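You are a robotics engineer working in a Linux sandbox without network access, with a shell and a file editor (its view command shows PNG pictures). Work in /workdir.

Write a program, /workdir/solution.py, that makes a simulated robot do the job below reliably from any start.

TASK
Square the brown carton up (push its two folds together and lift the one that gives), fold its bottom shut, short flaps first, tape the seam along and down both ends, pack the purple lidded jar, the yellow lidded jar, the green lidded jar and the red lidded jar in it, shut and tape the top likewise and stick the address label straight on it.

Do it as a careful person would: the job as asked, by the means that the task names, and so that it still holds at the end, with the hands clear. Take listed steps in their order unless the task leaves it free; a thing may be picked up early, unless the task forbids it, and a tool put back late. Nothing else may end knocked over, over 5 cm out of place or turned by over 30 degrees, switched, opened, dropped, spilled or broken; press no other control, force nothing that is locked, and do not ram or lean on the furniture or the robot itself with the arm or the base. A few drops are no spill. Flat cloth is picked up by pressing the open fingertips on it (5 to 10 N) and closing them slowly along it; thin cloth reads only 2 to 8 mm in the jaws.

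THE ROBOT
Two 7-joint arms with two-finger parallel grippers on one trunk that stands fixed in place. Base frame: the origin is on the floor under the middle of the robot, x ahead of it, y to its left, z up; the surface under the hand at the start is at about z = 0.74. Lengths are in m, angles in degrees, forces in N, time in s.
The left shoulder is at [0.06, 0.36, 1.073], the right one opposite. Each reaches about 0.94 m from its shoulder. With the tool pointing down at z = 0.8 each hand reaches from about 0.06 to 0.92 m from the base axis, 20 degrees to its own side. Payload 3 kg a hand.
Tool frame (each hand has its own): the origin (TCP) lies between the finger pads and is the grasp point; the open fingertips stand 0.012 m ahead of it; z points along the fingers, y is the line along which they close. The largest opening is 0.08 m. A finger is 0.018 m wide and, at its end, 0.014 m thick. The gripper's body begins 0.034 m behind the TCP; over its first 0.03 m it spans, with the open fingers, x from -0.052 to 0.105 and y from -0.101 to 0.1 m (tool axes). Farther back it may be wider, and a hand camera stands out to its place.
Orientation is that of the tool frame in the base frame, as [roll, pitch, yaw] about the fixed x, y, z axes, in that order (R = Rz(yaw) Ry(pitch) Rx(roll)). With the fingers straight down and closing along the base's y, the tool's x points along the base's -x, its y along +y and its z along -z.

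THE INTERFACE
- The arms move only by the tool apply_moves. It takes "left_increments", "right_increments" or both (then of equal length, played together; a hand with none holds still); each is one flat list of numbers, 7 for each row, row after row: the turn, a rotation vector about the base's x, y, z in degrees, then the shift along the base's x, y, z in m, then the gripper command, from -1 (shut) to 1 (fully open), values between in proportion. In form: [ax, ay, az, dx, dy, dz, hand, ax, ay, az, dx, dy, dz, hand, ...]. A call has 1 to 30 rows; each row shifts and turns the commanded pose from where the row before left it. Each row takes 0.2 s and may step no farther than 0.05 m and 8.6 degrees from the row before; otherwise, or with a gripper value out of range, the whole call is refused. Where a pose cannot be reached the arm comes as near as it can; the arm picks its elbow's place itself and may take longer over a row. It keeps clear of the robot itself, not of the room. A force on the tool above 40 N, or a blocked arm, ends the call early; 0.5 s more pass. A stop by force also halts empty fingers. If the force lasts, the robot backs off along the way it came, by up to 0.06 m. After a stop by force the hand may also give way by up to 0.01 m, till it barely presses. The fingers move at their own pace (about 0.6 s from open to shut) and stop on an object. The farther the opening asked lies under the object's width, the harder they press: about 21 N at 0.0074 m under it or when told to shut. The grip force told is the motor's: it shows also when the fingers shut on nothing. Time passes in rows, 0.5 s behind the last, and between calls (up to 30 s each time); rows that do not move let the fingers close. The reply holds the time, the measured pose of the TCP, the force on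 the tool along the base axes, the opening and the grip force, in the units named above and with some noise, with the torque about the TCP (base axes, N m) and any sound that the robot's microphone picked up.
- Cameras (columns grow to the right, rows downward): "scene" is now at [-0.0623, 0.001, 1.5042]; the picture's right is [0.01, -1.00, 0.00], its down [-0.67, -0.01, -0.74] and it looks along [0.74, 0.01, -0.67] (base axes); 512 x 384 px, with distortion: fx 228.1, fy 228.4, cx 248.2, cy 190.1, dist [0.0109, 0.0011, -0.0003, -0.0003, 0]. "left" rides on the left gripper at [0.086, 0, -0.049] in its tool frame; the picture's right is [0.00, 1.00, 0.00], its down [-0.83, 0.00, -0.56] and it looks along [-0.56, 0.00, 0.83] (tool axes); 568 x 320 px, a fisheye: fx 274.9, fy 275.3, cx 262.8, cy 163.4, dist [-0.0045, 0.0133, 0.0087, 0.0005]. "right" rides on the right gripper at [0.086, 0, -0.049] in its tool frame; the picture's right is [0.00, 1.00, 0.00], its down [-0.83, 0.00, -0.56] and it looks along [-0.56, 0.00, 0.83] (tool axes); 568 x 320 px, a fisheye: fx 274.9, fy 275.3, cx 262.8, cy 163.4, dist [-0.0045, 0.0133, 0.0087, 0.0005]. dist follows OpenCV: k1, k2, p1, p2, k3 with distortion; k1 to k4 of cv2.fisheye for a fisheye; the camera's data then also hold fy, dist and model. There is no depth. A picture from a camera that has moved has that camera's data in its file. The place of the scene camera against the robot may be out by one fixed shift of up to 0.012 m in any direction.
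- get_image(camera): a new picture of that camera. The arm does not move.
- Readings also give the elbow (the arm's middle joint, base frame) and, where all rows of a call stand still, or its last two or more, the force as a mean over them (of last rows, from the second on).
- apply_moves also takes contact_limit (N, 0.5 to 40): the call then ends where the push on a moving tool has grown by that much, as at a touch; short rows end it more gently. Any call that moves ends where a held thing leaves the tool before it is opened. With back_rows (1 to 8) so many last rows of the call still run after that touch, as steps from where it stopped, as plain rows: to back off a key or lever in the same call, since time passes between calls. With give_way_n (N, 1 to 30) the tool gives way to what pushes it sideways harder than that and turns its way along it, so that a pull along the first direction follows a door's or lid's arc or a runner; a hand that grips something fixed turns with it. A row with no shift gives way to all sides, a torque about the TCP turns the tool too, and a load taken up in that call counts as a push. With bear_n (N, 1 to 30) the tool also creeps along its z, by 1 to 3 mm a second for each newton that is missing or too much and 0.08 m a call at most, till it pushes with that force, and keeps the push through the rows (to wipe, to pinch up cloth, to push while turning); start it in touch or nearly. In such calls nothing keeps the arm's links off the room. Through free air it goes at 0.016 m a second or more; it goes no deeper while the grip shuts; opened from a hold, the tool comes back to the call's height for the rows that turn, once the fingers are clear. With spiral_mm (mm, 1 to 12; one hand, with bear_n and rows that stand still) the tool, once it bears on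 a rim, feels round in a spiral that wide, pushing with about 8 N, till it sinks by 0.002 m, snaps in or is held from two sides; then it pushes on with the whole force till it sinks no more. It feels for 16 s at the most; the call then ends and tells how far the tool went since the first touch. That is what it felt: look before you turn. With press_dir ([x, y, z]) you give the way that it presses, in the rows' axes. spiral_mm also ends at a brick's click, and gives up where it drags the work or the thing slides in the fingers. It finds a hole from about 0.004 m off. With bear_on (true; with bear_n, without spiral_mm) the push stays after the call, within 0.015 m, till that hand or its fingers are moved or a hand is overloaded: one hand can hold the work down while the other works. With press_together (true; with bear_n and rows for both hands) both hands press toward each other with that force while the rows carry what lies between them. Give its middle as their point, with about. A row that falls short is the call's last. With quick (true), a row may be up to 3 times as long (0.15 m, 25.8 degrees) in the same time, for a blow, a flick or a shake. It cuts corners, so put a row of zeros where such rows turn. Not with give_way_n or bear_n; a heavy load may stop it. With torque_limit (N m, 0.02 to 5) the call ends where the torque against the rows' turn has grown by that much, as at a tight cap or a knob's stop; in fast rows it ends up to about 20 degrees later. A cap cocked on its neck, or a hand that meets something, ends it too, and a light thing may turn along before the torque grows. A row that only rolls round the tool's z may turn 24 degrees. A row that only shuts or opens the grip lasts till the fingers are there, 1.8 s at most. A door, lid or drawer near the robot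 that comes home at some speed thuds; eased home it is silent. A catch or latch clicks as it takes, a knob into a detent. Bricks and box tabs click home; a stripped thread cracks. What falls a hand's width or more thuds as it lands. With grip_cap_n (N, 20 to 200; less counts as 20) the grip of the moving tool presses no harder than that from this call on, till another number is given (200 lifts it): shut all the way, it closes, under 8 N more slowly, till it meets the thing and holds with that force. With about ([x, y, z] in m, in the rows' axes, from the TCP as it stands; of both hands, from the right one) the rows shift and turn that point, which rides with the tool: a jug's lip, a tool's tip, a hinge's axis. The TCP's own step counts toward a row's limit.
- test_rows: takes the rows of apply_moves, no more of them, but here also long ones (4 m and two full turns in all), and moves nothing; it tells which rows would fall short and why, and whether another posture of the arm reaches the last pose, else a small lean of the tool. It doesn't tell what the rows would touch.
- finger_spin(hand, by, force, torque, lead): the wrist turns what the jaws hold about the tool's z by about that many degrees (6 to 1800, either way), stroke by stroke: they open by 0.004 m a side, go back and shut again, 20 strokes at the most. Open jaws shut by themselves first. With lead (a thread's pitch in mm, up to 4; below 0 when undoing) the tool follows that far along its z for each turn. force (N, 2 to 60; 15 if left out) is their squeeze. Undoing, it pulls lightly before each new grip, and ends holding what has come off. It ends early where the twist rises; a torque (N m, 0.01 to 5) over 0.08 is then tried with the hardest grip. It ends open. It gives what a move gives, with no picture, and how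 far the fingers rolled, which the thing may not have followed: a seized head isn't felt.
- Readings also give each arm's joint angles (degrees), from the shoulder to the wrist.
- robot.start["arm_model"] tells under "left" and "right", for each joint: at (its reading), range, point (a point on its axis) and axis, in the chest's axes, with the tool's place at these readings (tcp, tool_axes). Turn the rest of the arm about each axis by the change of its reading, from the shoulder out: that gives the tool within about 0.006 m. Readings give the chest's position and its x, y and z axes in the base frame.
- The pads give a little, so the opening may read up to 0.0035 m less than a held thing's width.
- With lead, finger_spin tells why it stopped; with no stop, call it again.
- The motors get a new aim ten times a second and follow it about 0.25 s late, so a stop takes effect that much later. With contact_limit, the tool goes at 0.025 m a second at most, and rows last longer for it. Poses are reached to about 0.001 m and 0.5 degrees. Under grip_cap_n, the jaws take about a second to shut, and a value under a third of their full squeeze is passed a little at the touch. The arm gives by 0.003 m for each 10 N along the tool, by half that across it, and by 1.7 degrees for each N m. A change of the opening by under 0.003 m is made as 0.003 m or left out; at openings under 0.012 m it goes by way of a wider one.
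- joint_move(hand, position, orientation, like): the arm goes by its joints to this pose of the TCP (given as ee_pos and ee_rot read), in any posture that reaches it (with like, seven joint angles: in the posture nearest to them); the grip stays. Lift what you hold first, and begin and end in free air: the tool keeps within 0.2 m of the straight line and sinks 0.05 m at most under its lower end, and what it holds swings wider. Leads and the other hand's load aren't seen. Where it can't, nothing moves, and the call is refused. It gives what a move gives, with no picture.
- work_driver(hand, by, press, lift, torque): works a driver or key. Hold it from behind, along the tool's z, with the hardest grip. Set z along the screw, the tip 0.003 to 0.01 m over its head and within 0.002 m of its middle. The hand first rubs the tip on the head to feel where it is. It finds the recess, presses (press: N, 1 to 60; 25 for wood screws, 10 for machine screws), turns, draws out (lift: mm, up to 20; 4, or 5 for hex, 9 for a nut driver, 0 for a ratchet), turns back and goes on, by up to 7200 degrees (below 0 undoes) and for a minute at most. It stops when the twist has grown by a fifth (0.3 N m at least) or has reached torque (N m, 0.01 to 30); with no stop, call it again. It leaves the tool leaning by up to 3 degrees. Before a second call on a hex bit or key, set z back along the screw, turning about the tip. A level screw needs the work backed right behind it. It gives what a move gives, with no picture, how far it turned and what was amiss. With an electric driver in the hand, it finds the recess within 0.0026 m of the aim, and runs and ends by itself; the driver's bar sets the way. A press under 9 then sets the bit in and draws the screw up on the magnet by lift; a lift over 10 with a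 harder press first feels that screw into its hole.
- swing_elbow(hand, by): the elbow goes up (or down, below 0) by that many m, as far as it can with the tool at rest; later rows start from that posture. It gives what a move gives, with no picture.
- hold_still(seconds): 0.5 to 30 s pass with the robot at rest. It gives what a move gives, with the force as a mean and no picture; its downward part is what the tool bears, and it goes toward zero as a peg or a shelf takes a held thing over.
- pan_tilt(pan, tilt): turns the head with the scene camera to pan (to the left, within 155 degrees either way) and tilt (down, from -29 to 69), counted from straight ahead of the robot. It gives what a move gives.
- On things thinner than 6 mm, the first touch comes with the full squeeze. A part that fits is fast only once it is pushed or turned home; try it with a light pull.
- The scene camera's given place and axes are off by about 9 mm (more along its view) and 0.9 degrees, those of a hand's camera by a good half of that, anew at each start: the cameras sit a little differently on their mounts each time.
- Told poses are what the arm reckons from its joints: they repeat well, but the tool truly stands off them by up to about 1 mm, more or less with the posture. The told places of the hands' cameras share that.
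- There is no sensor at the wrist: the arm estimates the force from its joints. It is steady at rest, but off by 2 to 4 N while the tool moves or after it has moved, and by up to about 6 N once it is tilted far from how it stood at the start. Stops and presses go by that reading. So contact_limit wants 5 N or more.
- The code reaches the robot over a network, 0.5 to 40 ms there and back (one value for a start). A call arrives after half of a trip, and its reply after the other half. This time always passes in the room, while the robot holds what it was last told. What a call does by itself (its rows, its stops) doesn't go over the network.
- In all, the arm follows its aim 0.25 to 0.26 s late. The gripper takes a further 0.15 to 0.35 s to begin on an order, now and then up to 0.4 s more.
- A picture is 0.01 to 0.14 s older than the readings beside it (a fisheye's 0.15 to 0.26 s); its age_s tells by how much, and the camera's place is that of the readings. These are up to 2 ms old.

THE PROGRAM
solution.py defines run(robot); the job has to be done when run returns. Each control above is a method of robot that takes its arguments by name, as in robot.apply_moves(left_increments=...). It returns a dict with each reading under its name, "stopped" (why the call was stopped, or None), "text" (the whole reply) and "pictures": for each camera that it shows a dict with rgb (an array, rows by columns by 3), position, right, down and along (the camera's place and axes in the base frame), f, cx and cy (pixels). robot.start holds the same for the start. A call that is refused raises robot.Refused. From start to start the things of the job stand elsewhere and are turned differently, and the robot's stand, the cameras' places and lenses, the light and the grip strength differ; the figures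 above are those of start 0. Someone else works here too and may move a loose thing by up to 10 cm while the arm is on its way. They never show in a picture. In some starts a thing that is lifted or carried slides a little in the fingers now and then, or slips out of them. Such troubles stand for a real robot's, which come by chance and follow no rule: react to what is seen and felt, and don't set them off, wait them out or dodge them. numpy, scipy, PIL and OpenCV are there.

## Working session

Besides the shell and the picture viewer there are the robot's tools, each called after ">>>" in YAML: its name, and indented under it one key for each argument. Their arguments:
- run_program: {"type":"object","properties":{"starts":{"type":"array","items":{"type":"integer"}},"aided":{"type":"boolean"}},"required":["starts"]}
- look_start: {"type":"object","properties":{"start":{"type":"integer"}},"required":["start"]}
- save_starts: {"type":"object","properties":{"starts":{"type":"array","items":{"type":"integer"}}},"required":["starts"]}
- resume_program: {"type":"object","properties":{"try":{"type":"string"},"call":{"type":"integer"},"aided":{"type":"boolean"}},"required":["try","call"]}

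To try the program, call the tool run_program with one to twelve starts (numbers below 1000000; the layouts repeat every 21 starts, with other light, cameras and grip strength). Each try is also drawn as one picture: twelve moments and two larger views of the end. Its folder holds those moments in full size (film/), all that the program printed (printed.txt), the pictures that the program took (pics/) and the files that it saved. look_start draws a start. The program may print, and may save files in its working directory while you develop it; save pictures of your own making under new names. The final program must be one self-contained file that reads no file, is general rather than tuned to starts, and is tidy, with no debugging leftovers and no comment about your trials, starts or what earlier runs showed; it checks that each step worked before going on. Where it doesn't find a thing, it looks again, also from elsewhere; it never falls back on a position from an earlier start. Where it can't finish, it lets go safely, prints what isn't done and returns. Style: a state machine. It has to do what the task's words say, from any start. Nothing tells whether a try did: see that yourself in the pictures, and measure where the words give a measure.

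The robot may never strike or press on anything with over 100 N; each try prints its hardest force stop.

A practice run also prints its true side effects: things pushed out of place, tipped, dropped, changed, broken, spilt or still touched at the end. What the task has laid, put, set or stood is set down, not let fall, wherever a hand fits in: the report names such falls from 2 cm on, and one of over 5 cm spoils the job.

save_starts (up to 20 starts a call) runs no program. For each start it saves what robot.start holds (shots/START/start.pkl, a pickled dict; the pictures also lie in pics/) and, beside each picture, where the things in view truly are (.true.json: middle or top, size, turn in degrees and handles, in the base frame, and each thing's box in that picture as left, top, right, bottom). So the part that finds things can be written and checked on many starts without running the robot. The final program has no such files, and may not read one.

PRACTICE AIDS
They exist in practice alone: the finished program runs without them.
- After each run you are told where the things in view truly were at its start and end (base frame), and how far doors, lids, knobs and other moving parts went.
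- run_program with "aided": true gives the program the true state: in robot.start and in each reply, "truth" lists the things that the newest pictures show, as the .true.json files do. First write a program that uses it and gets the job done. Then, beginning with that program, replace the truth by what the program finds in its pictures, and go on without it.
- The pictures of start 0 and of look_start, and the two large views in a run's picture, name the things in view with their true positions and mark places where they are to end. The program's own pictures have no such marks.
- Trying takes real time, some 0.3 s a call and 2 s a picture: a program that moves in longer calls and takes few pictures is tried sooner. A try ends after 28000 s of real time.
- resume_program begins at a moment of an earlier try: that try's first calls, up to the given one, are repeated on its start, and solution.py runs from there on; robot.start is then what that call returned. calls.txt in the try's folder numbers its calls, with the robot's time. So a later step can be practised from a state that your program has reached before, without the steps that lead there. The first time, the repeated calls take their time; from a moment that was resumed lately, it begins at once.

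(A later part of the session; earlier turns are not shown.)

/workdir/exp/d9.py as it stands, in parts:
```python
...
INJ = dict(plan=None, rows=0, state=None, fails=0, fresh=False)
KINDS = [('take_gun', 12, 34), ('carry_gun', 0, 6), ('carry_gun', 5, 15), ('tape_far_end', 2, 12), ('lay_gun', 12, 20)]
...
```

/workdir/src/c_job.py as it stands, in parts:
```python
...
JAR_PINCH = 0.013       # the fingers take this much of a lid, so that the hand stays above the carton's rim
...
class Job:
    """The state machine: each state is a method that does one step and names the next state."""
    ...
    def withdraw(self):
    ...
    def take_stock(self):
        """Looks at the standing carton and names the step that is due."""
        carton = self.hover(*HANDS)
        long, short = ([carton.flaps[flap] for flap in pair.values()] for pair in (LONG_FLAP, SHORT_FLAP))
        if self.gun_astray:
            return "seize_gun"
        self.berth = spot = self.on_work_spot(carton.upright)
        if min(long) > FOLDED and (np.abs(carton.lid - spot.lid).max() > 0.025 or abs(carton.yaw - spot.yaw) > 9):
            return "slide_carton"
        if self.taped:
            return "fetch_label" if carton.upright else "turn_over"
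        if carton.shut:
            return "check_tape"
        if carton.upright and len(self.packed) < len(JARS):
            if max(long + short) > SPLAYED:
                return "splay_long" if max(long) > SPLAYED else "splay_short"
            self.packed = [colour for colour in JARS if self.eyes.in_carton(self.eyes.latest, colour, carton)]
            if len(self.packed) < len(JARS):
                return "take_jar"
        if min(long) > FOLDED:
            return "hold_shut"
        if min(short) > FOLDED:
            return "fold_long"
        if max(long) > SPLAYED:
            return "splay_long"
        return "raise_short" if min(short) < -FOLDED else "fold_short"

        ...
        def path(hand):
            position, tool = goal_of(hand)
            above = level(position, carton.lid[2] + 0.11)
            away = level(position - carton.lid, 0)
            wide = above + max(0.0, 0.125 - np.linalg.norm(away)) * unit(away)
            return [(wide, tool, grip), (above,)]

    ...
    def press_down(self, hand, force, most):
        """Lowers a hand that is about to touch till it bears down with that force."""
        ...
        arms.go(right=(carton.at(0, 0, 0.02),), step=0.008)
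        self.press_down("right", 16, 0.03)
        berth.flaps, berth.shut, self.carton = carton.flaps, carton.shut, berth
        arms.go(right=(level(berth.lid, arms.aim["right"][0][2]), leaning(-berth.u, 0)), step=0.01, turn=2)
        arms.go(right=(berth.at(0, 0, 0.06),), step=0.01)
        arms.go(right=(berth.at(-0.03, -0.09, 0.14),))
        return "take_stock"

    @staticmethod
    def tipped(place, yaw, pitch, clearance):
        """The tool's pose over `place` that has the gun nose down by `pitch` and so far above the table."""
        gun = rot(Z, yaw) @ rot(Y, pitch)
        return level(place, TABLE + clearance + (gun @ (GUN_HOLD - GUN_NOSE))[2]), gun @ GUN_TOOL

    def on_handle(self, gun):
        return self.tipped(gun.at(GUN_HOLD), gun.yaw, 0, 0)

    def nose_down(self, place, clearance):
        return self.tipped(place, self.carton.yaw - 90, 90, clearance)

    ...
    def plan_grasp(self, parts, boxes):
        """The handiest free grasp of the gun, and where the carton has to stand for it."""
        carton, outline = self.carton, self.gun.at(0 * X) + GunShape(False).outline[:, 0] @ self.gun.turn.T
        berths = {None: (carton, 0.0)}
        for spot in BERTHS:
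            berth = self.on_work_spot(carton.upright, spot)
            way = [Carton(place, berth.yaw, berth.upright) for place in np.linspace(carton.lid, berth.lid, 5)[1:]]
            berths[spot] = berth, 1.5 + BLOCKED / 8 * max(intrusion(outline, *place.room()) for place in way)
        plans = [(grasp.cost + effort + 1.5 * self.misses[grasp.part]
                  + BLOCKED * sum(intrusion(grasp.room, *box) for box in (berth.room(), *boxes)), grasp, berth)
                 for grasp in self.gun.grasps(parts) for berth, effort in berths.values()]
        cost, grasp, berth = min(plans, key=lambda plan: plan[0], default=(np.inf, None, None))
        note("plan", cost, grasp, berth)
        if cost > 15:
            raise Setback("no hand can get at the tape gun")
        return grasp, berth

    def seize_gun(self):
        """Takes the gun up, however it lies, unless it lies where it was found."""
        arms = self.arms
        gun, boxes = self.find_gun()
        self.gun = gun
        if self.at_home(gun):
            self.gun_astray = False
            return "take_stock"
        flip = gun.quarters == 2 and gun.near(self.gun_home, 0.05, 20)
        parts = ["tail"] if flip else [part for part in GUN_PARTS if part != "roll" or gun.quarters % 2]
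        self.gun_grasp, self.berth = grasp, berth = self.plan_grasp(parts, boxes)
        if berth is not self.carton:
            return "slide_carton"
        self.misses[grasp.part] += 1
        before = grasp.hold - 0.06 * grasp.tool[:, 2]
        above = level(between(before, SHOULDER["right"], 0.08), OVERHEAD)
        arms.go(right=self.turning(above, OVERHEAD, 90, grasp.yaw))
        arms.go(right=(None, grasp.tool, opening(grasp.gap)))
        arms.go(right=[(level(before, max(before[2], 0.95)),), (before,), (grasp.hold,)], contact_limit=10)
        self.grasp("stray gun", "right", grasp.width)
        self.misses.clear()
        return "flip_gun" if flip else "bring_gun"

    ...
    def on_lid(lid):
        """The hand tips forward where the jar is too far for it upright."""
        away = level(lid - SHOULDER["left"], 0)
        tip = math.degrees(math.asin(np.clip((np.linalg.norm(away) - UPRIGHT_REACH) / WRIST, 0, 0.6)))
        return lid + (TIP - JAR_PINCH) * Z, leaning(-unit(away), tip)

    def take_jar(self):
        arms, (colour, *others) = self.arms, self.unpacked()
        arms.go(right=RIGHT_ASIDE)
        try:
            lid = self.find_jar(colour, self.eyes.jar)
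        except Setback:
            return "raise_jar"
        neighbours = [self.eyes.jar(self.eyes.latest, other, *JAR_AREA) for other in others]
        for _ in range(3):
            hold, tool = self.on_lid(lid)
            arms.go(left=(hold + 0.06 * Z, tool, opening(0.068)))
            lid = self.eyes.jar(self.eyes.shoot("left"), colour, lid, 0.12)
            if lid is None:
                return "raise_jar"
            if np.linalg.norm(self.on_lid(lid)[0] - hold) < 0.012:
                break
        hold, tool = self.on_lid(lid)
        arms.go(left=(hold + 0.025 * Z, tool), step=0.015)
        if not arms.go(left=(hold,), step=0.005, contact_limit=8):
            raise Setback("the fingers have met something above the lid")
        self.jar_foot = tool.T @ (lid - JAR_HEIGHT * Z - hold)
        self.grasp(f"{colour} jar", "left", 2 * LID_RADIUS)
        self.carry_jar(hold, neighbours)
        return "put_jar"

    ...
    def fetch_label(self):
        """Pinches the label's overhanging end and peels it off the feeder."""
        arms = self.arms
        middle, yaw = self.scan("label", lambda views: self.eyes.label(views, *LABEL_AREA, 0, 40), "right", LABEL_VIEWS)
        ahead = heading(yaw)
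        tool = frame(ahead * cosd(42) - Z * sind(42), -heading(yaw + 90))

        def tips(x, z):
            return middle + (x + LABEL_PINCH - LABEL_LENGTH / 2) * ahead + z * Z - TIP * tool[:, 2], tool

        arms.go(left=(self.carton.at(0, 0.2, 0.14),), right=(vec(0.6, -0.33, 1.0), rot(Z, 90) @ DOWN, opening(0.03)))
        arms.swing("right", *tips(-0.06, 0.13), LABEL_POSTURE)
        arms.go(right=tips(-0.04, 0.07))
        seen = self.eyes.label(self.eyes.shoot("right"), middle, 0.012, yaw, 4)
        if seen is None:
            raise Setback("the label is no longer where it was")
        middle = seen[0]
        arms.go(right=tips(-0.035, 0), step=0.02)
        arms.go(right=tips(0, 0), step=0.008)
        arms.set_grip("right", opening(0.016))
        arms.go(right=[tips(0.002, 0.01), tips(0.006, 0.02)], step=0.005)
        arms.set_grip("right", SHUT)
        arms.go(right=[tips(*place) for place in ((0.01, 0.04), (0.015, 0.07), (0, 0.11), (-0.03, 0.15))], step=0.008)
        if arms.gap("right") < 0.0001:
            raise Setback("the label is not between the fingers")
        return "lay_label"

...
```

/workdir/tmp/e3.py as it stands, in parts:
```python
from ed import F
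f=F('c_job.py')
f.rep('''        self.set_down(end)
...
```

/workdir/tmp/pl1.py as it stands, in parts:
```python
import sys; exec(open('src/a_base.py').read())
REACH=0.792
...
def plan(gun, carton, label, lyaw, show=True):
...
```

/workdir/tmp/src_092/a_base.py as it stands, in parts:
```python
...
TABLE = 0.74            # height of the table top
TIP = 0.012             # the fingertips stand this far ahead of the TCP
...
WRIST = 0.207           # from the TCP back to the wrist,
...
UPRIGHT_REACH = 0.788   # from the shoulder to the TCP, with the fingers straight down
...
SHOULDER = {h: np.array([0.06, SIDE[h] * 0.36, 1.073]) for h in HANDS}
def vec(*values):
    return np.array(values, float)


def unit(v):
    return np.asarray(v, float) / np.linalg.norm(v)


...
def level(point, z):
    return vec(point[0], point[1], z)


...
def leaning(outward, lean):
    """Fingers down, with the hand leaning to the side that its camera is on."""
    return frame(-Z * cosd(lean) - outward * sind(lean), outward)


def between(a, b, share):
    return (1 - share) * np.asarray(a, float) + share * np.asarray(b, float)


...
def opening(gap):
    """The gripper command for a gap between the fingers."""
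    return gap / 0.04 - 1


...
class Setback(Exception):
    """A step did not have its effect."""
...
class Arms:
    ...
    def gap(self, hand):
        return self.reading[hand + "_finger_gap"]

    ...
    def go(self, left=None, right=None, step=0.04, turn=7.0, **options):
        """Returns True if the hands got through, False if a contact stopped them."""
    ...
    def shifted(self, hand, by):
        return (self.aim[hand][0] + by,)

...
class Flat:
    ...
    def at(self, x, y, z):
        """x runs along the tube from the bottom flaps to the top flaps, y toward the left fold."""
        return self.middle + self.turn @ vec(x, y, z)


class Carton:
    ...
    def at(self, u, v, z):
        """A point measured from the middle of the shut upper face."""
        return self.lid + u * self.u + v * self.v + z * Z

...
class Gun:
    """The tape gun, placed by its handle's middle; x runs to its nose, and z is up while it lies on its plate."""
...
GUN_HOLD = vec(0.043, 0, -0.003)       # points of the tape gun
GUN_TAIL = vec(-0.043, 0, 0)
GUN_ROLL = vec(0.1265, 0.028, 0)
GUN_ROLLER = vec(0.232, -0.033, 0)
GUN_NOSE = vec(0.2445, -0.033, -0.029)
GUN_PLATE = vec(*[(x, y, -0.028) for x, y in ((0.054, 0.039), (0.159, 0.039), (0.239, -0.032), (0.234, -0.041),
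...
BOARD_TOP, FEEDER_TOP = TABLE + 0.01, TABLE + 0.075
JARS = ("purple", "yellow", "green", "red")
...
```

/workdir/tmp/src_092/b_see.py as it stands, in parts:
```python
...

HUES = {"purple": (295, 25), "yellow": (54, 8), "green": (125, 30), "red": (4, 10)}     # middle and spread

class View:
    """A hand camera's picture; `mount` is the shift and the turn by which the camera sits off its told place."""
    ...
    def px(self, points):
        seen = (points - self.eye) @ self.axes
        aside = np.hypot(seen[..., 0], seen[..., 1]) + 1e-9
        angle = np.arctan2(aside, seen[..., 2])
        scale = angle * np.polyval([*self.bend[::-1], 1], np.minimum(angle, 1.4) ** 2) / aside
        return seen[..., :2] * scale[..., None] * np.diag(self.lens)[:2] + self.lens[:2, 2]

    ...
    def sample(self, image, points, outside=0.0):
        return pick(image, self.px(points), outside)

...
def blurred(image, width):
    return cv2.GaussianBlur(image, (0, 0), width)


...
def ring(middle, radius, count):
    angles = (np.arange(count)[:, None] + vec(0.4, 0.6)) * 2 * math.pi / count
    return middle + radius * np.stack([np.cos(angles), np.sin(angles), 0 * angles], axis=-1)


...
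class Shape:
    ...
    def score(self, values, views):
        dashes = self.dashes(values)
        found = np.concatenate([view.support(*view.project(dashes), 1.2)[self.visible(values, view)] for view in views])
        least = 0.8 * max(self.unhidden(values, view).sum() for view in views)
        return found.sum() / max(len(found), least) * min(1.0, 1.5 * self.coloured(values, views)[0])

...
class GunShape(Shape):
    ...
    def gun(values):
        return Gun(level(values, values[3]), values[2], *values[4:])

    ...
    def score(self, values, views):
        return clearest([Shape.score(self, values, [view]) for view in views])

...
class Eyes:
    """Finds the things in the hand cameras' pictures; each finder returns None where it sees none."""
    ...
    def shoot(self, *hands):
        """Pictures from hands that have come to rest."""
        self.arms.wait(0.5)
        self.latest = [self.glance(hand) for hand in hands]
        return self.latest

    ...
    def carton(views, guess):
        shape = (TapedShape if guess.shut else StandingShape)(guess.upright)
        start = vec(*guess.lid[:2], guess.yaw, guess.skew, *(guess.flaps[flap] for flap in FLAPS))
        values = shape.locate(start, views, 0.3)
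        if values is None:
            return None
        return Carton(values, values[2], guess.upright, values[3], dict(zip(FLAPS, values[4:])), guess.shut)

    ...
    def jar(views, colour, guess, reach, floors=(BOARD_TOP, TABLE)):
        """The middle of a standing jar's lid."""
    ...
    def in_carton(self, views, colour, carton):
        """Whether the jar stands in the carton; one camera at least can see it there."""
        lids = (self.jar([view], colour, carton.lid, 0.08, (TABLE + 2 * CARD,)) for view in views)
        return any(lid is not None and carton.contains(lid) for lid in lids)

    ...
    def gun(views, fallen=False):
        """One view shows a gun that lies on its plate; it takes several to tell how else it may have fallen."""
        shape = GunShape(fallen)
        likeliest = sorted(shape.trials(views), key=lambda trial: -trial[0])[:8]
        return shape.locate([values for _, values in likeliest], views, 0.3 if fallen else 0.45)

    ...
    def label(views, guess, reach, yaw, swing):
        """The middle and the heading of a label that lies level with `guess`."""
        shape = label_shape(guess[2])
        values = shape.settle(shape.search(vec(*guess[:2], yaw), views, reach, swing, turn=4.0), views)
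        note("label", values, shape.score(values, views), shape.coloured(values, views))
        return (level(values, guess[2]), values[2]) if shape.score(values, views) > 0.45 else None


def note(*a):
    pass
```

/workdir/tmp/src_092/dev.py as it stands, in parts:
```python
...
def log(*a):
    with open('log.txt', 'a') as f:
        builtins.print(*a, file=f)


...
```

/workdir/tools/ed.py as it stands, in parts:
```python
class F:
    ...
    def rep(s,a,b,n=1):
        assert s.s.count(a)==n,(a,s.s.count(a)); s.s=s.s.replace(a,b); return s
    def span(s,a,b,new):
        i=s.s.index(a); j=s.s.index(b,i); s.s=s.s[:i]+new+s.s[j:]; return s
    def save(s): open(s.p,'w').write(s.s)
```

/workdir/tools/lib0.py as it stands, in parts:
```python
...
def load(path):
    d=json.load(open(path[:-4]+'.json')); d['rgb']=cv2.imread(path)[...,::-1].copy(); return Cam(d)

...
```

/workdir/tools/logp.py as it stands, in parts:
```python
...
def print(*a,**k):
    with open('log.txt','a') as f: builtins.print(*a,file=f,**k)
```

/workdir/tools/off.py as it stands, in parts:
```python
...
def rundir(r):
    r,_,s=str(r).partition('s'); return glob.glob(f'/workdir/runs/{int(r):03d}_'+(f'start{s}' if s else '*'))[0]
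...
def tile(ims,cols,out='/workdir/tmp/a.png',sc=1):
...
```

```bash
cd /workdir && grep -h "^   JAR " runs/0[789]*/log.txt | grep -v None | awk '{c=$2; s=$0; sub(/.*score \[\[/,"",s); split(s,a,/[],]/); v=a[1]>a[2]?a[1]:a[2]; print c, v}' | sort -k1,1 -k2,2n | awk '{n[$1]++; if(n[$1]<=6) s[$1]=s[$1]" "$2} END{for(c in s) print c,n[c],s[c]}'; grep -n "JAR yellow" runs/093_start72/log.txt | cut -c1-100; grep -n "def lid_shape" -A8 src/b_see.py; cat > tmp/q4.py <<'E'
import sys; sys.path.insert(0,'tools')
from off import *
import json,re
ims=[]
for d in sorted(glob.glob('runs/09[13]_start*')):
    S=pickle.load(open(sorted(glob.glob(d+'/snap_*take_jar.pkl'))[0],'rb'))
    for f in sorted(glob.glob(d+'/pics/*_left.json')):
        j=json.load(open(f))
        if abs(j['position'][0]-0.594)<0.01 and abs(j['position'][1]-0.24)<0.01 and abs(j['position'][2]-1.029)<0.01:
            j['rgb']=cv2.imread(f[:-4]+'png')[...,::-1]; v=View(j,S['eyes']['mount']['left']); break
    else: continue
    hsv=cv2.cvtColor(blurred(v.rgb.astype(np.float32)/255,1.0),cv2.COLOR_RGB2HSV); out=[]
    for c in JARS:
        p=vec(*S['things'][c+' lidded jar']['centre'])+0.032*Z
        out.append(c[0]+str(np.round(v.sample(hsv,ring(p,0.012,8)[:,0]).mean(axis=0),2)))
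    print(d[5:],*out)
    if d.endswith(('72','73')): ims.append(v.rgb)
tile(ims,2)
E
python3 tmp/q4.py
```

```text
purple 662  0.49 0.52 0.56 0.57 0.57 0.6
red 397  0.37 0.39 0.41 0.41 0.42 0.43
yellow 658  0.43 0.43 0.44 0.44 0.44 0.51
green 359  0.5 0.55 0.6 0.61 0.61 0.62
252:   JAR yellow [763,223,814] score [[0.44,0.34]] ERR [-0.0,0.5,0.0]
283:   JAR yellow [763,222,814] score [[0.71,0.64]] ERR [0.1,0.0,0.0]
287:   JAR yellow [764,223,814] score [[0.88,0.31]] ERR [0.6,0.7,0.0]
305:   JAR yellow [611,-4,811] score [[0.8]] ERR [0.8,-0.4,0.2]
330:   JAR yellow [611,-4,811] score [[0.76]] ERR [1.2,0.1,0.2]
355:   JAR yellow [611,-4,811] score [[0.76]] ERR [0.9,-0.1,0.2]
361:def lid_shape(colour, top):
362-    return Shape(ring(top * Z, LID_RADIUS, 24), colour, ring(top * Z, 0.6 * LID_RADIUS, 8)[:, 0])
363-
364-
365-class FallenJarShape(Shape):
366-    """The jar on its side; its yaw is the heading of its foot."""
367-
368-    def __init__(self, colour):
369-        axis, turn = (TABLE + LID_RADIUS) * Z, rot(Y, 90)
091_start1 p[297.27   0.54   0.55] y[52.15  0.4   0.92] g[124.4    0.41   0.6 ] r[4.95 0.66 0.85]
091_start11 p[296.65   0.53   0.64] y[59.89  0.35  1.  ] g[124.99   0.4    0.7 ] r[4.78 0.65 0.99]
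091_start4 p[291.32   0.53   0.62] y[52.78  0.36  0.99] g[129.57   0.41   0.67] r[4.64 0.62 0.91]
091_start64 p[302.2    0.54   0.74] y[60.03  0.22  1.  ] g[120.09   0.36   0.79] r[5.61 0.6  1.  ]
091_start65 p[304.33   0.55   0.55] y[51.59  0.48  0.98] g[118.93   0.41   0.6 ] r[5.03 0.7  0.9 ]
091_start8 p[291.02   0.58   0.51] y[52.75  0.48  0.92] g[128.3    0.45   0.57] r[3.97 0.69 0.83]
093_start72 p[285.15   0.57   0.61] y[65.67  0.34  0.91] g[134.71   0.45   0.65] r[3.83 0.61 0.83]
093_start73 p[289.34   0.56   0.58] y[53.17  0.43  0.94] g[130.56   0.43   0.6 ] r[3.29 0.65 0.86]
093_start74 p[295.62   0.54   0.67] y[60.07  0.35  1.  ] g[125.52   0.39   0.72] r[4.64 0.63 1.  ]
093_start75 p[290.47   0.57   0.57] y[54.4   0.44  0.94] g[129.56   0.44   0.63] r[4.47 0.64 0.86]
093_start76 p[294.35   0.56   0.57] y[54.9   0.41  0.93] g[127.12   0.41   0.65] r[4.84 0.63 0.87]
093_start77 p[293.24   0.53   0.64] y[59.97  0.33  1.  ] g[127.55   0.42   0.7 ] r[5.16 0.62 0.95]
093_start78 p[296.59   0.52   0.58] y[52.12  0.41  0.96] g[124.85   0.41   0.64] r[5.05 0.67 0.89]
093_start79 p[287.58   0.58   0.64] y[52.56  0.42  1.  ] g[133.52   0.43   0.67] r[2.92 0.64 0.92]
093_start80 p[291.69   0.55   0.59] y[53.59  0.38  0.95] g[129.06   0.42   0.63] r[4.04 0.64 0.87]
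093_start81 p[302.13   0.53   0.64] y[59.54  0.33  1.  ] g[120.47   0.38   0.7 ] r[5.12 0.65 0.99]
093_start82 p[298.59   0.53   0.56] y[50.5   0.36  0.92] g[123.68   0.38   0.62] r[5.03 0.64 0.86]
093_start83 p[285.42   0.57   0.57] y[53.72  0.42  0.93] g[133.95   0.46   0.59] r[3.07 0.65 0.84]
```

View /workdir/tmp/a.png

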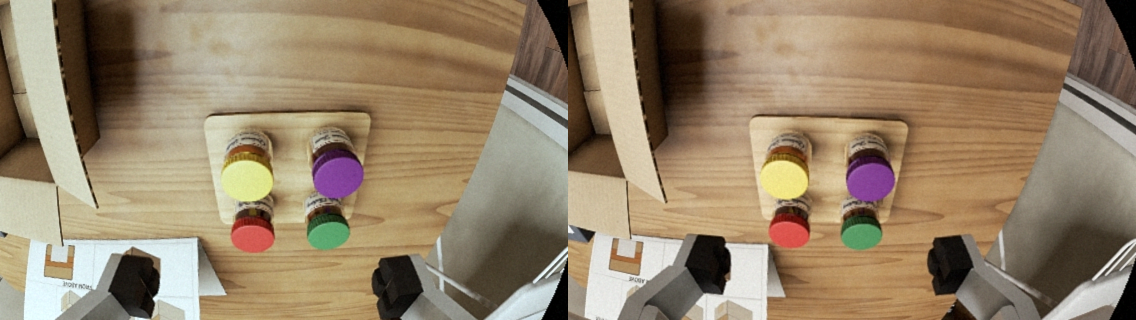

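```bash
cd /workdir && cat > tmp/q5.py <<'E'
import sys; sys.path.insert(0,'tools')
from off import *
import json,re
seen={}
for d in sorted(glob.glob('runs/0[6-9]*_start*')):
    s=int(d.split('start')[1].split('_')[0])
    sn=sorted(glob.glob(d+'/snap_*take_jar.pkl'))
    if s in seen or not sn: continue
    try: S=pickle.load(open(sn[0],'rb'))
    except Exception: continue
    for f in sorted(glob.glob(d+'/pics/*_left.json')):
        j=json.load(open(f))
        if abs(j['position'][0]-0.594)<0.01 and abs(j['position'][1]-0.24)<0.01 and abs(j['position'][2]-1.029)<0.01 and 'mount' in S['eyes']:
            j['rgb']=cv2.imread(f[:-4]+'png')[...,::-1]; v=View(j,S['eyes']['mount']['left']); break
    else: continue
    hsv=cv2.cvtColor(blurred(v.rgb.astype(np.float32)/255,1.0),cv2.COLOR_RGB2HSV)
    p=Eyes.jar([v],'yellow',*(vec(0.76,0.29,0),0.16))
    if p is None: print(s,'None'); continue
    y=v.sample(hsv,ring(p,0.012,8)[:,0]).mean(axis=0)
    b=np.median(v.sample(hsv,ring(level(p,BOARD_TOP),0.04,16)[:,0]),axis=0)
    seen[s]=(*y,*b)
A=np.array(list(seen.values())); print(len(A)); print('lid hue',np.sort(A[:,0]).round(0)); print('lid sat',np.sort(A[:,1]).round(2)); print('board hue',np.sort(A[:,3]).round(0))
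E
python3 tmp/q5.py
```

```text
54
lid hue [43. 46. 46. 47. 49. 49. 49. 50. 50. 51. 52. 52. 52. 52. 52. 52. 52. 52. 53. 53. 53. 53. 53. 53. 53. 54. 54. 54. 54. 54. 54. 54. 54. 54. 54. 55. 55. 55. 55. 55. 56. 59.
 59. 60. 60. 60. 60. 60. 60. 60. 60. 60. 62. 66.]
lid sat [0.28 0.29 0.29 0.3  0.3  0.31 0.32 0.32 0.33 0.33 0.33 0.34 0.35 0.35 0.35 0.36 0.36 0.36 0.36 0.36 0.37 0.37 0.37 0.38 0.38 0.38 0.39 0.39 0.4  0.4  0.4  0.4  0.4
 0.41 0.41 0.41 0.41 0.41 0.42 0.42 0.42 0.43 0.43 0.44 0.44 0.44 0.45 0.45 0.45 0.47 0.47 0.48 0.48 0.5 ]
board hue [30. 31. 32. 32. 32. 33. 33. 33. 34. 35. 35. 35. 35. 36. 36. 36. 36. 36. 37. 37. 37. 37. 37. 37. 37. 37. 37. 37. 37. 37. 38. 38. 38. 38. 38. 38. 38. 38. 38. 38. 39. 39.
 39. 40. 40. 40. 41. 41. 41. 41. 42. 45. 46. 55.]
```

```bash
cd /workdir && cat > tmp/q6.py <<'E'
import glob,re
n=0
for f in sorted(glob.glob('runs/09[0123]_start*/log.txt')+glob.glob('runs/08[5-9]_start*/log.txt')):
    L=open(f).read().splitlines(); g=None
    for i,l in enumerate(L):
        if l.startswith('   GUN ['): g=re.sub(r' score.*','',l[7:])
        if l.startswith('   PLAN'):
            n+=1
            c=float(l.split()[2])
            if c>4.5:
                nxt=[m for m in L[i+1:i+40] if m.startswith(('SETBACK','== '))][:2]
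                print(f[5:-8].replace('_start','s'),g,' '.join(l.split()[2:6]),'|',' '.join(re.sub(r'\(after.*','',x)[:48] for x in nxt))
print(n)
E
python3 tmp/q6.py | cut -c1-190
```

```text
Traceback (most recent call last):
  File "/workdir/tmp/q6.py", line 9, in <module>
    c=float(l.split()[2])
ValueError: could not convert string to float: '1),'
```

```bash
cd /workdir && sed -i "s/if l.startswith('   PLAN'):/if l.startswith('   PLAN cost'):/" tmp/q6.py && python3 tmp/q6.py | cut -c1-190
```

```text
090s12 [988,91,758] ypr [-94,-4,178] inf | SETBACK seize_gun no hand can get at the tape gu == recover 
090s12 [994,91,758] ypr [-94,-3,178] inf | SETBACK seize_gun no hand can get at the tape gu == recover 
090s12 [998,91,759] ypr [-94,-3,180] inf | SETBACK seize_gun no hand can get at the tape gu == recover 
090s13 [1024,-212,892] ypr [172,41,221] inf | SETBACK seize_gun no hand can get at the tape gu == recover 
090s13 [1025,-212,892] ypr [172,41,221] inf | SETBACK seize_gun no hand can get at the tape gu == recover 
090s13 [1024,-212,892] ypr [172,41,221] inf | SETBACK seize_gun no hand can get at the tape gu == recover 
090s3 [1030,-35,886] ypr [209,34,270] inf | SETBACK seize_gun no hand can get at the tape gu == recover 
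090s3 [1030,-35,886] ypr [209,34,270] inf | SETBACK seize_gun no hand can get at the tape gu == recover 
090s3 [1030,-35,886] ypr [209,34,270] inf | SETBACK seize_gun no hand can get at the tape gu == recover 
090s6 [1034,-307,768] ypr [136,-1,181] inf | SETBACK seize_gun no hand can get at the tape gu == recover 
090s6 [1035,-307,767] ypr [136,-1,182] inf | SETBACK seize_gun no hand can get at the tape gu == recover 
090s6 [1035,-307,768] ypr [136,-1,182] inf | SETBACK seize_gun no hand can get at the tape gu == recover 
090s8 [944,142,772] ypr [-105,-21,271] inf | SETBACK seize_gun no hand can get at the tape gu == recover 
090s8 [944,142,772] ypr [-105,-21,271] inf | SETBACK seize_gun no hand can get at the tape gu == recover 
090s8 [944,142,773] ypr [-105,-21,271] inf | SETBACK seize_gun no hand can get at the tape gu == recover 
092s1 [949,-53,768] ypr [98,0,0] inf | SETBACK seize_gun no hand can get at the tape gu == recover 
092s1 [949,-53,768] ypr [98,0,0] inf | SETBACK seize_gun no hand can get at the tape gu == recover 
092s1 [949,-53,768] ypr [98,0,0] inf | SETBACK seize_gun no hand can get at the tape gu == recover 
092s60 [1014,-132,895] ypr [200,41,221] inf | SETBACK seize_gun no hand can get at the tape gu == recover 
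092s60 [1014,-132,895] ypr [200,41,221] inf | SETBACK seize_gun no hand can get at the tape gu == recover 
092s60 [1014,-132,895] ypr [200,41,221] inf | SETBACK seize_gun no hand can get at the tape gu == recover 
092s62 [777,-322,756] ypr [-92,-4,178] 11.7 neck own 0.4 | SETBACK seize_gun the fingers have not taken the == recover 
092s62 [809,-314,758] ypr [-95,-4,179] 12.1 tail own 5.6 | == bring_gun  SETBACK bring_gun stopped in row 3 (right hand):
092s66 [763,-340,755] ypr [-81,-4,179] 9.9 neck own 7.3 | SETBACK seize_gun the fingers have not taken the == recover 
092s66 [776,-333,760] ypr [-83,-3,179] 10.2 waist own 2.8 | SETBACK seize_gun the fingers have not taken the == recover 
74
```

```bash
cd /workdir && cat > tmp/q7.py <<'E'
import sys; sys.path.insert(0,'tools')
from off import *
import json,re
ims=[]
for r,g,k in (('92s60',Gun(vec(1.014,-0.132,0.895),200,41,221),3),('92s66',Gun(vec(0.776,-0.333,0.760),-83,-3,179),2),('90s8',Gun(vec(0.944,0.142,0.772),-105,-21,271),2),('92s1',Gun(vec(0.949,-0.053,0.768),98,0,0),1)):
    d=rundir(r); S=pickle.load(open(sorted(glob.glob(d+'/snap_*seize_gun.pkl'))[-1],'rb'))
    fs=sorted(glob.glob(d+'/pics/*.json'),key=lambda f:int(f.split('/')[-1].split('_')[0]))[-22:]
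    c=[]
    for f in fs:
        cam=f[:-5].split('_')[-1]
        if cam=='scene': continue
        j=json.load(open(f)); j['rgb']=cv2.imread(f[:-4]+'png')[...,::-1]; v=View(j,S['eyes']['mount'][cam])
        p=g.at(vec(0.17,0,0)); x,y=v.px(p)
        if 70<x<498 and 60<y<260: c.append((np.linalg.norm(p-v.eye),len(c),v,int(x),int(y)))
    used=[]
    for dist,_,v,x,y in sorted(c):
        if any(np.linalg.norm(v.eye-e)<0.05 for e in used) or len(used)>=k: continue
        used.append(v.eye); ims.append(np.ascontiguousarray(v.rgb[max(0,y-70):y+70,max(0,x-70):x+70]))
tile(ims,4,sc=2.3)
E
python3 tmp/q7.py; cat exp/s9.py exp/d9.py exp/r9.py
```

```text
SEED=1; PICK=[1,2,2,2,2,2,3]; COUNT=2; STOP_AT='turn_over'; TOP=False; VIEWS=False; FAILS=3; FINISH=False
# real carton; the fingers let go of the gun for a moment while the hand moves on
import random
INJ = dict(plan=None, rows=0, state=None, fails=0, fresh=False)
KINDS = [('take_gun', 12, 34), ('carry_gun', 0, 6), ('carry_gun', 5, 15), ('tape_far_end', 2, 12), ('lay_gun', 12, 20)]
def gun_truth(job, tag):
    P = job.arms.robot; P.fresh = set()
    for c in ('scene', 'right', 'left'):
        _call(job.arms, 'get_image', camera=c)
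    t = P.things.get('red tape gun')
    log('   GUNTRUTH', tag, *(('fresh' if 'red tape gun' in P.fresh else 'stale', r1(vec(*t['centre']) * 1000, None), r1(vec(*t['handles'][0]) * 1000, None), t['yaw'], t['tilt']) if t else ()))

_call = Arms.call
def call(self, control, **kw):
    job = self.robot.job
    if INJ['plan'] is None and job.gun_home is not None:
        rng = random.Random(SEED + int(job.gun_home.yaw * 1e4))
        INJ['plan'] = [(KINDS[k][0], rng.randrange(*KINDS[k][1:])) for k in sorted(rng.choices(PICK, k=COUNT), key=lambda k: k == 4)]
        log('   PLAN', INJ['plan'])
    if INJ['state'] != job.state:
        INJ['state'], INJ['rows'] = job.state, 0
    plan = INJ['plan']
    if control != 'apply_moves' or list(kw) != ['right_increments'] or not plan or job.load is None or job.state != plan[0][0] \
            or job.carton.upright != TOP:
        return _call(self, control, **kw)
    rows = np.reshape(kw['right_increments'], (-1, 7)).copy()
    k = plan[0][1] - INJ['rows']
    INJ['rows'] += len(rows)
    if k >= len(rows):
        return _call(self, control, **kw)
    spec = plan.pop(0)
    rows = np.vstack([rows, [[0, 0, 0, 0, 0, 0, -1]] * 8])[:30]
    rows[k:k + 3, 6] = opening(0.036)
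    r = dict(_call(self, control, right_increments=rows.ravel().tolist()))
    log('   INJECTED', spec, 'gap', self.gap('right'))
    if self.gap('right') < 0.005:
        _call(self, 'hold_still', seconds=1)
        r['stopped'], INJ['fresh'] = 'INJ: the held thing left the tool', True
    return r
Arms.call = call

EXTRA = [((0.8, -0.3, 1.1, 90, 0), (0.7, 0.25, 1.1, -90, 0)), ((0.76, -0.16, 1.1, 10, 25), (0.6, 0.3, 1.1, -40, 20)),
         ((0.6, -0.3, 1.1, 20, 20), (0.8, 0.12, 1.08, -70, 0)), ((0.66, -0.36, 1.05, 100, 0), (0.62, 0.06, 1.12, 0, 0))]
_step = Job.step
def step(self):
    if self.state == 'seize_gun' and INJ['fresh']:
        INJ['fresh'] = False
        first = self.arms.robot.n
        for pair in EXTRA if VIEWS else ():
            with contextlib.suppress(Setback):
                self.arms.go(**{h: (vec(x, y, z), rot(Z, t) @ rot(Y, -l) @ DOWN, OPEN) for h, (x, y, z, t, l) in zip(('right', 'left'), pair)})
            self.eyes.shoot(*HANDS)
        if VIEWS:
            self.withdraw()
        gun_truth(self, f'dropped views {first}..{self.arms.robot.n}')
        snapshot(self)
    if self.state == 'take_stock' and not self.gun_astray:
        INJ['fails'] = 0
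        for k in [k for k in self.visits if k[0] != 'take_stock']:
            del self.visits[k]
        self.visits.clear()
        if INJ['plan'] == [] and not FINISH:
            log('   DRILL END all recovered')
            raise Halt
    if self.state == 'recover':
        INJ['fails'] += 1
    if INJ['fails'] > FAILS or self.arms.reading['time'] > 1800 or self.state == STOP_AT:
        log('   DRILL END', self.state, INJ)
        raise Halt
    return _step(self)
Job.step = step
INJ['plan'] = []
```

View /workdir/tmp/a.png

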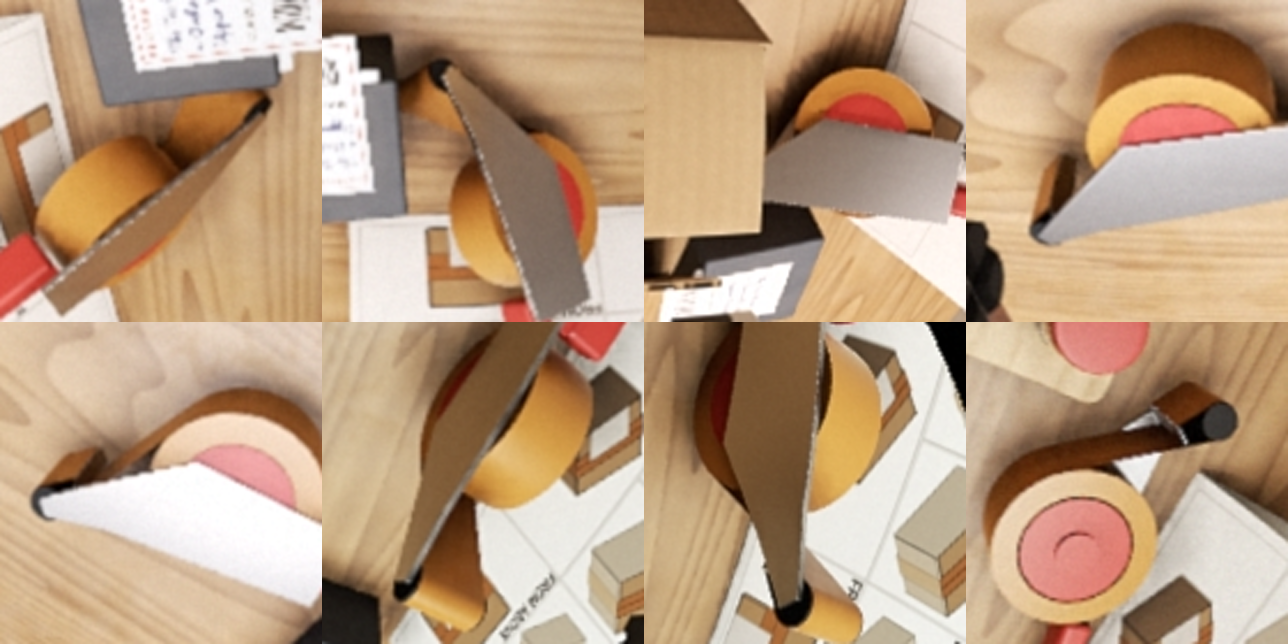

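```bash
cd /workdir/tools && cat > /tmp/e2.py <<'E'
from ed import F
F('b_see.py').rep('"yellow": (54, 8)','"yellow": (54, 10)').save()
F('a_base.py').rep('''GUN_ROLL = vec(0.1265, 0.028, 0)
''','''GUN_ROLL = vec(0.1265, 0.028, 0)
GUN_HEAD = vec(0.12, 0.01, 0)
''').rep('''def between(a, b, share):''','''def reaching(hand, point):
    """Fingers down, and tipped forward where the point is too far for an upright hand."""
    away = level(point - SHOULDER[hand], 0)
    tip = math.degrees(math.asin(np.clip((np.linalg.norm(away) - UPRIGHT_REACH) / WRIST, 0, 0.6)))
    return leaning(-unit(away), tip)


def between(a, b, share):''').save()
f=F('c_job.py')
f.span('''        """The hand tips forward where the jar is too far for it upright."""''','''    def take_jar(self):''','''        return lid + (TIP - JAR_PINCH) * Z, reaching("left", lid)

''')
f.rep('''            self.packed = [colour for colour in JARS if self.eyes.in_carton(self.eyes.latest, colour, carton)]
''','''            self.packed = [colour for colour in JARS[:len(self.packed) + 1]
                           if self.eyes.in_carton(self.eyes.latest, colour, carton)]
''')
f.rep('''        if arms.gap("right") < 0.0001:
            raise Setback("the label is not between the fingers")
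''','''        if arms.gap("right") < 0.0001 and self.eyes.label(self.eyes.shoot("right"), middle, 0.012, yaw, 4):
            raise Setback("the label has stayed on the feeder")
''')
f.rep('''        """The handiest free grasp of the gun, and where the carton has to stand for it."""''','''        """The cost of the handiest grasp of the gun, that grasp, and where the carton has to stand for it."""''')
f.rep('''        cost, grasp, berth = min(plans, key=lambda plan: plan[0], default=(np.inf, None, None))
        note("plan", cost, grasp, berth)
        if cost > 15:
            raise Setback("no hand can get at the tape gun")
        return grasp, berth
''','''        return min(plans, key=lambda plan: plan[0], default=(np.inf, None, None))

    def can_drag(self, gun):
        """Whether the gun lies flat, within reach and with free table between it and the robot."""
        leftmost = max(gun.at(point)[1] for point in (GUN_TAIL, GUN_ROLL, GUN_NOSE))
        return (gun.quarters % 2 == 0 and abs(gun.pitch) < 10 and leftmost < self.carton.lid[1] - 0.19
                and self.edge + 0.15 < gun.at(GUN_HEAD)[0] < 0.89)
''')
f.rep('''        self.gun_grasp, self.berth = grasp, berth = self.plan_grasp(parts, boxes)
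        if berth is not self.carton:
            return "slide_carton"
''','''        cost, grasp, self.berth = self.plan_grasp(parts, boxes)
        note("plan", cost, grasp, self.berth)
        if cost > 6 and self.can_drag(gun):
            return "drag_gun"
        if cost > 15:
            raise Setback("no hand can get at the tape gun")
        if self.berth is not self.carton:
            return "slide_carton"
        self.gun_grasp = grasp
''')
f.rep('''    @staticmethod
    def turning(place, z, yaw, last_yaw, lean=0.0):''','''    def drag_gun(self):
        """Presses on the head of a gun that lies too near the feeder for a grasp, and draws it toward the robot."""
        arms, head = self.arms, level(self.gun.at(GUN_HEAD), TABLE + 0.068)
        tool = reaching("right", head)
        head = head - TIP * tool[:, 2]
        arms.go(right=[(level(between(head, SHOULDER["right"], 0.08), 0.95), tool, opening(0.02)), (head + 0.04 * Z,)])
        arms.go(right=(head,), step=0.01)
        self.press_down("right", 16, 0.03)
        arms.go(right=arms.shifted("right", -min(0.12, head[0] - self.edge - 0.1) * X), step=0.01)
        self.withdraw()
        return "seize_gun"

    @staticmethod
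    def turning(place, z, yaw, last_yaw, lean=0.0):''')
f.save()
E
PYTHONPATH=.:$PYTHONPATH python3 /tmp/e2.py; cd ..; grep -n "def on_lid" -B1 -A5 src/c_job.py
cat > exp/s11.py <<'E'
SEED=3; PICK=[5]; COUNT=2; STOP_AT='turn_over'; TOP=False; VIEWS=False; FAILS=4; FINISH=False
E
cat > exp/d11.py <<'E'
# practice only: the gun is taken 3 cm farther back, as after a slide; d9 then lets it go on the way back
KINDS.append(('return_gun', 14, 28))
_take = Job.take_gun
def take_gun(self):
    if INJ['plan'] != []:
        GUN_HOLD[0] = 0.012
    try:
        return _take(self)
    except Setback:
        GUN_HOLD[0] = 0.043
        raise
def carry_gun(self, _carry=Job.carry_gun):
    if GUN_HOLD[0] > 0.04:
        return _carry(self)
    try:
        self.arms.go(right=self.nose_down(self.carton.at(0.05, -0.16, 0), 0.01))
    finally:
        GUN_HOLD[0] = 0.043
    raise Setback('drill: slid')
Job.take_gun, Job.carry_gun = take_gun, carry_gun
E
python3 tools/build.py strict=0 keep=0 x=exp/s11.py,exp/d9.py,exp/d11.py && python3 -c "import ast;ast.parse(open('solution.py').read())"
```

```text
812-    @staticmethod
813:    def on_lid(lid):
814-        return lid + (TIP - JAR_PINCH) * Z, reaching("left", lid)
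815-
816-    def take_jar(self):
817-        arms, (colour, *others) = self.arms, self.unpacked()
818-        arms.go(right=RIGHT_ASIDE)
```

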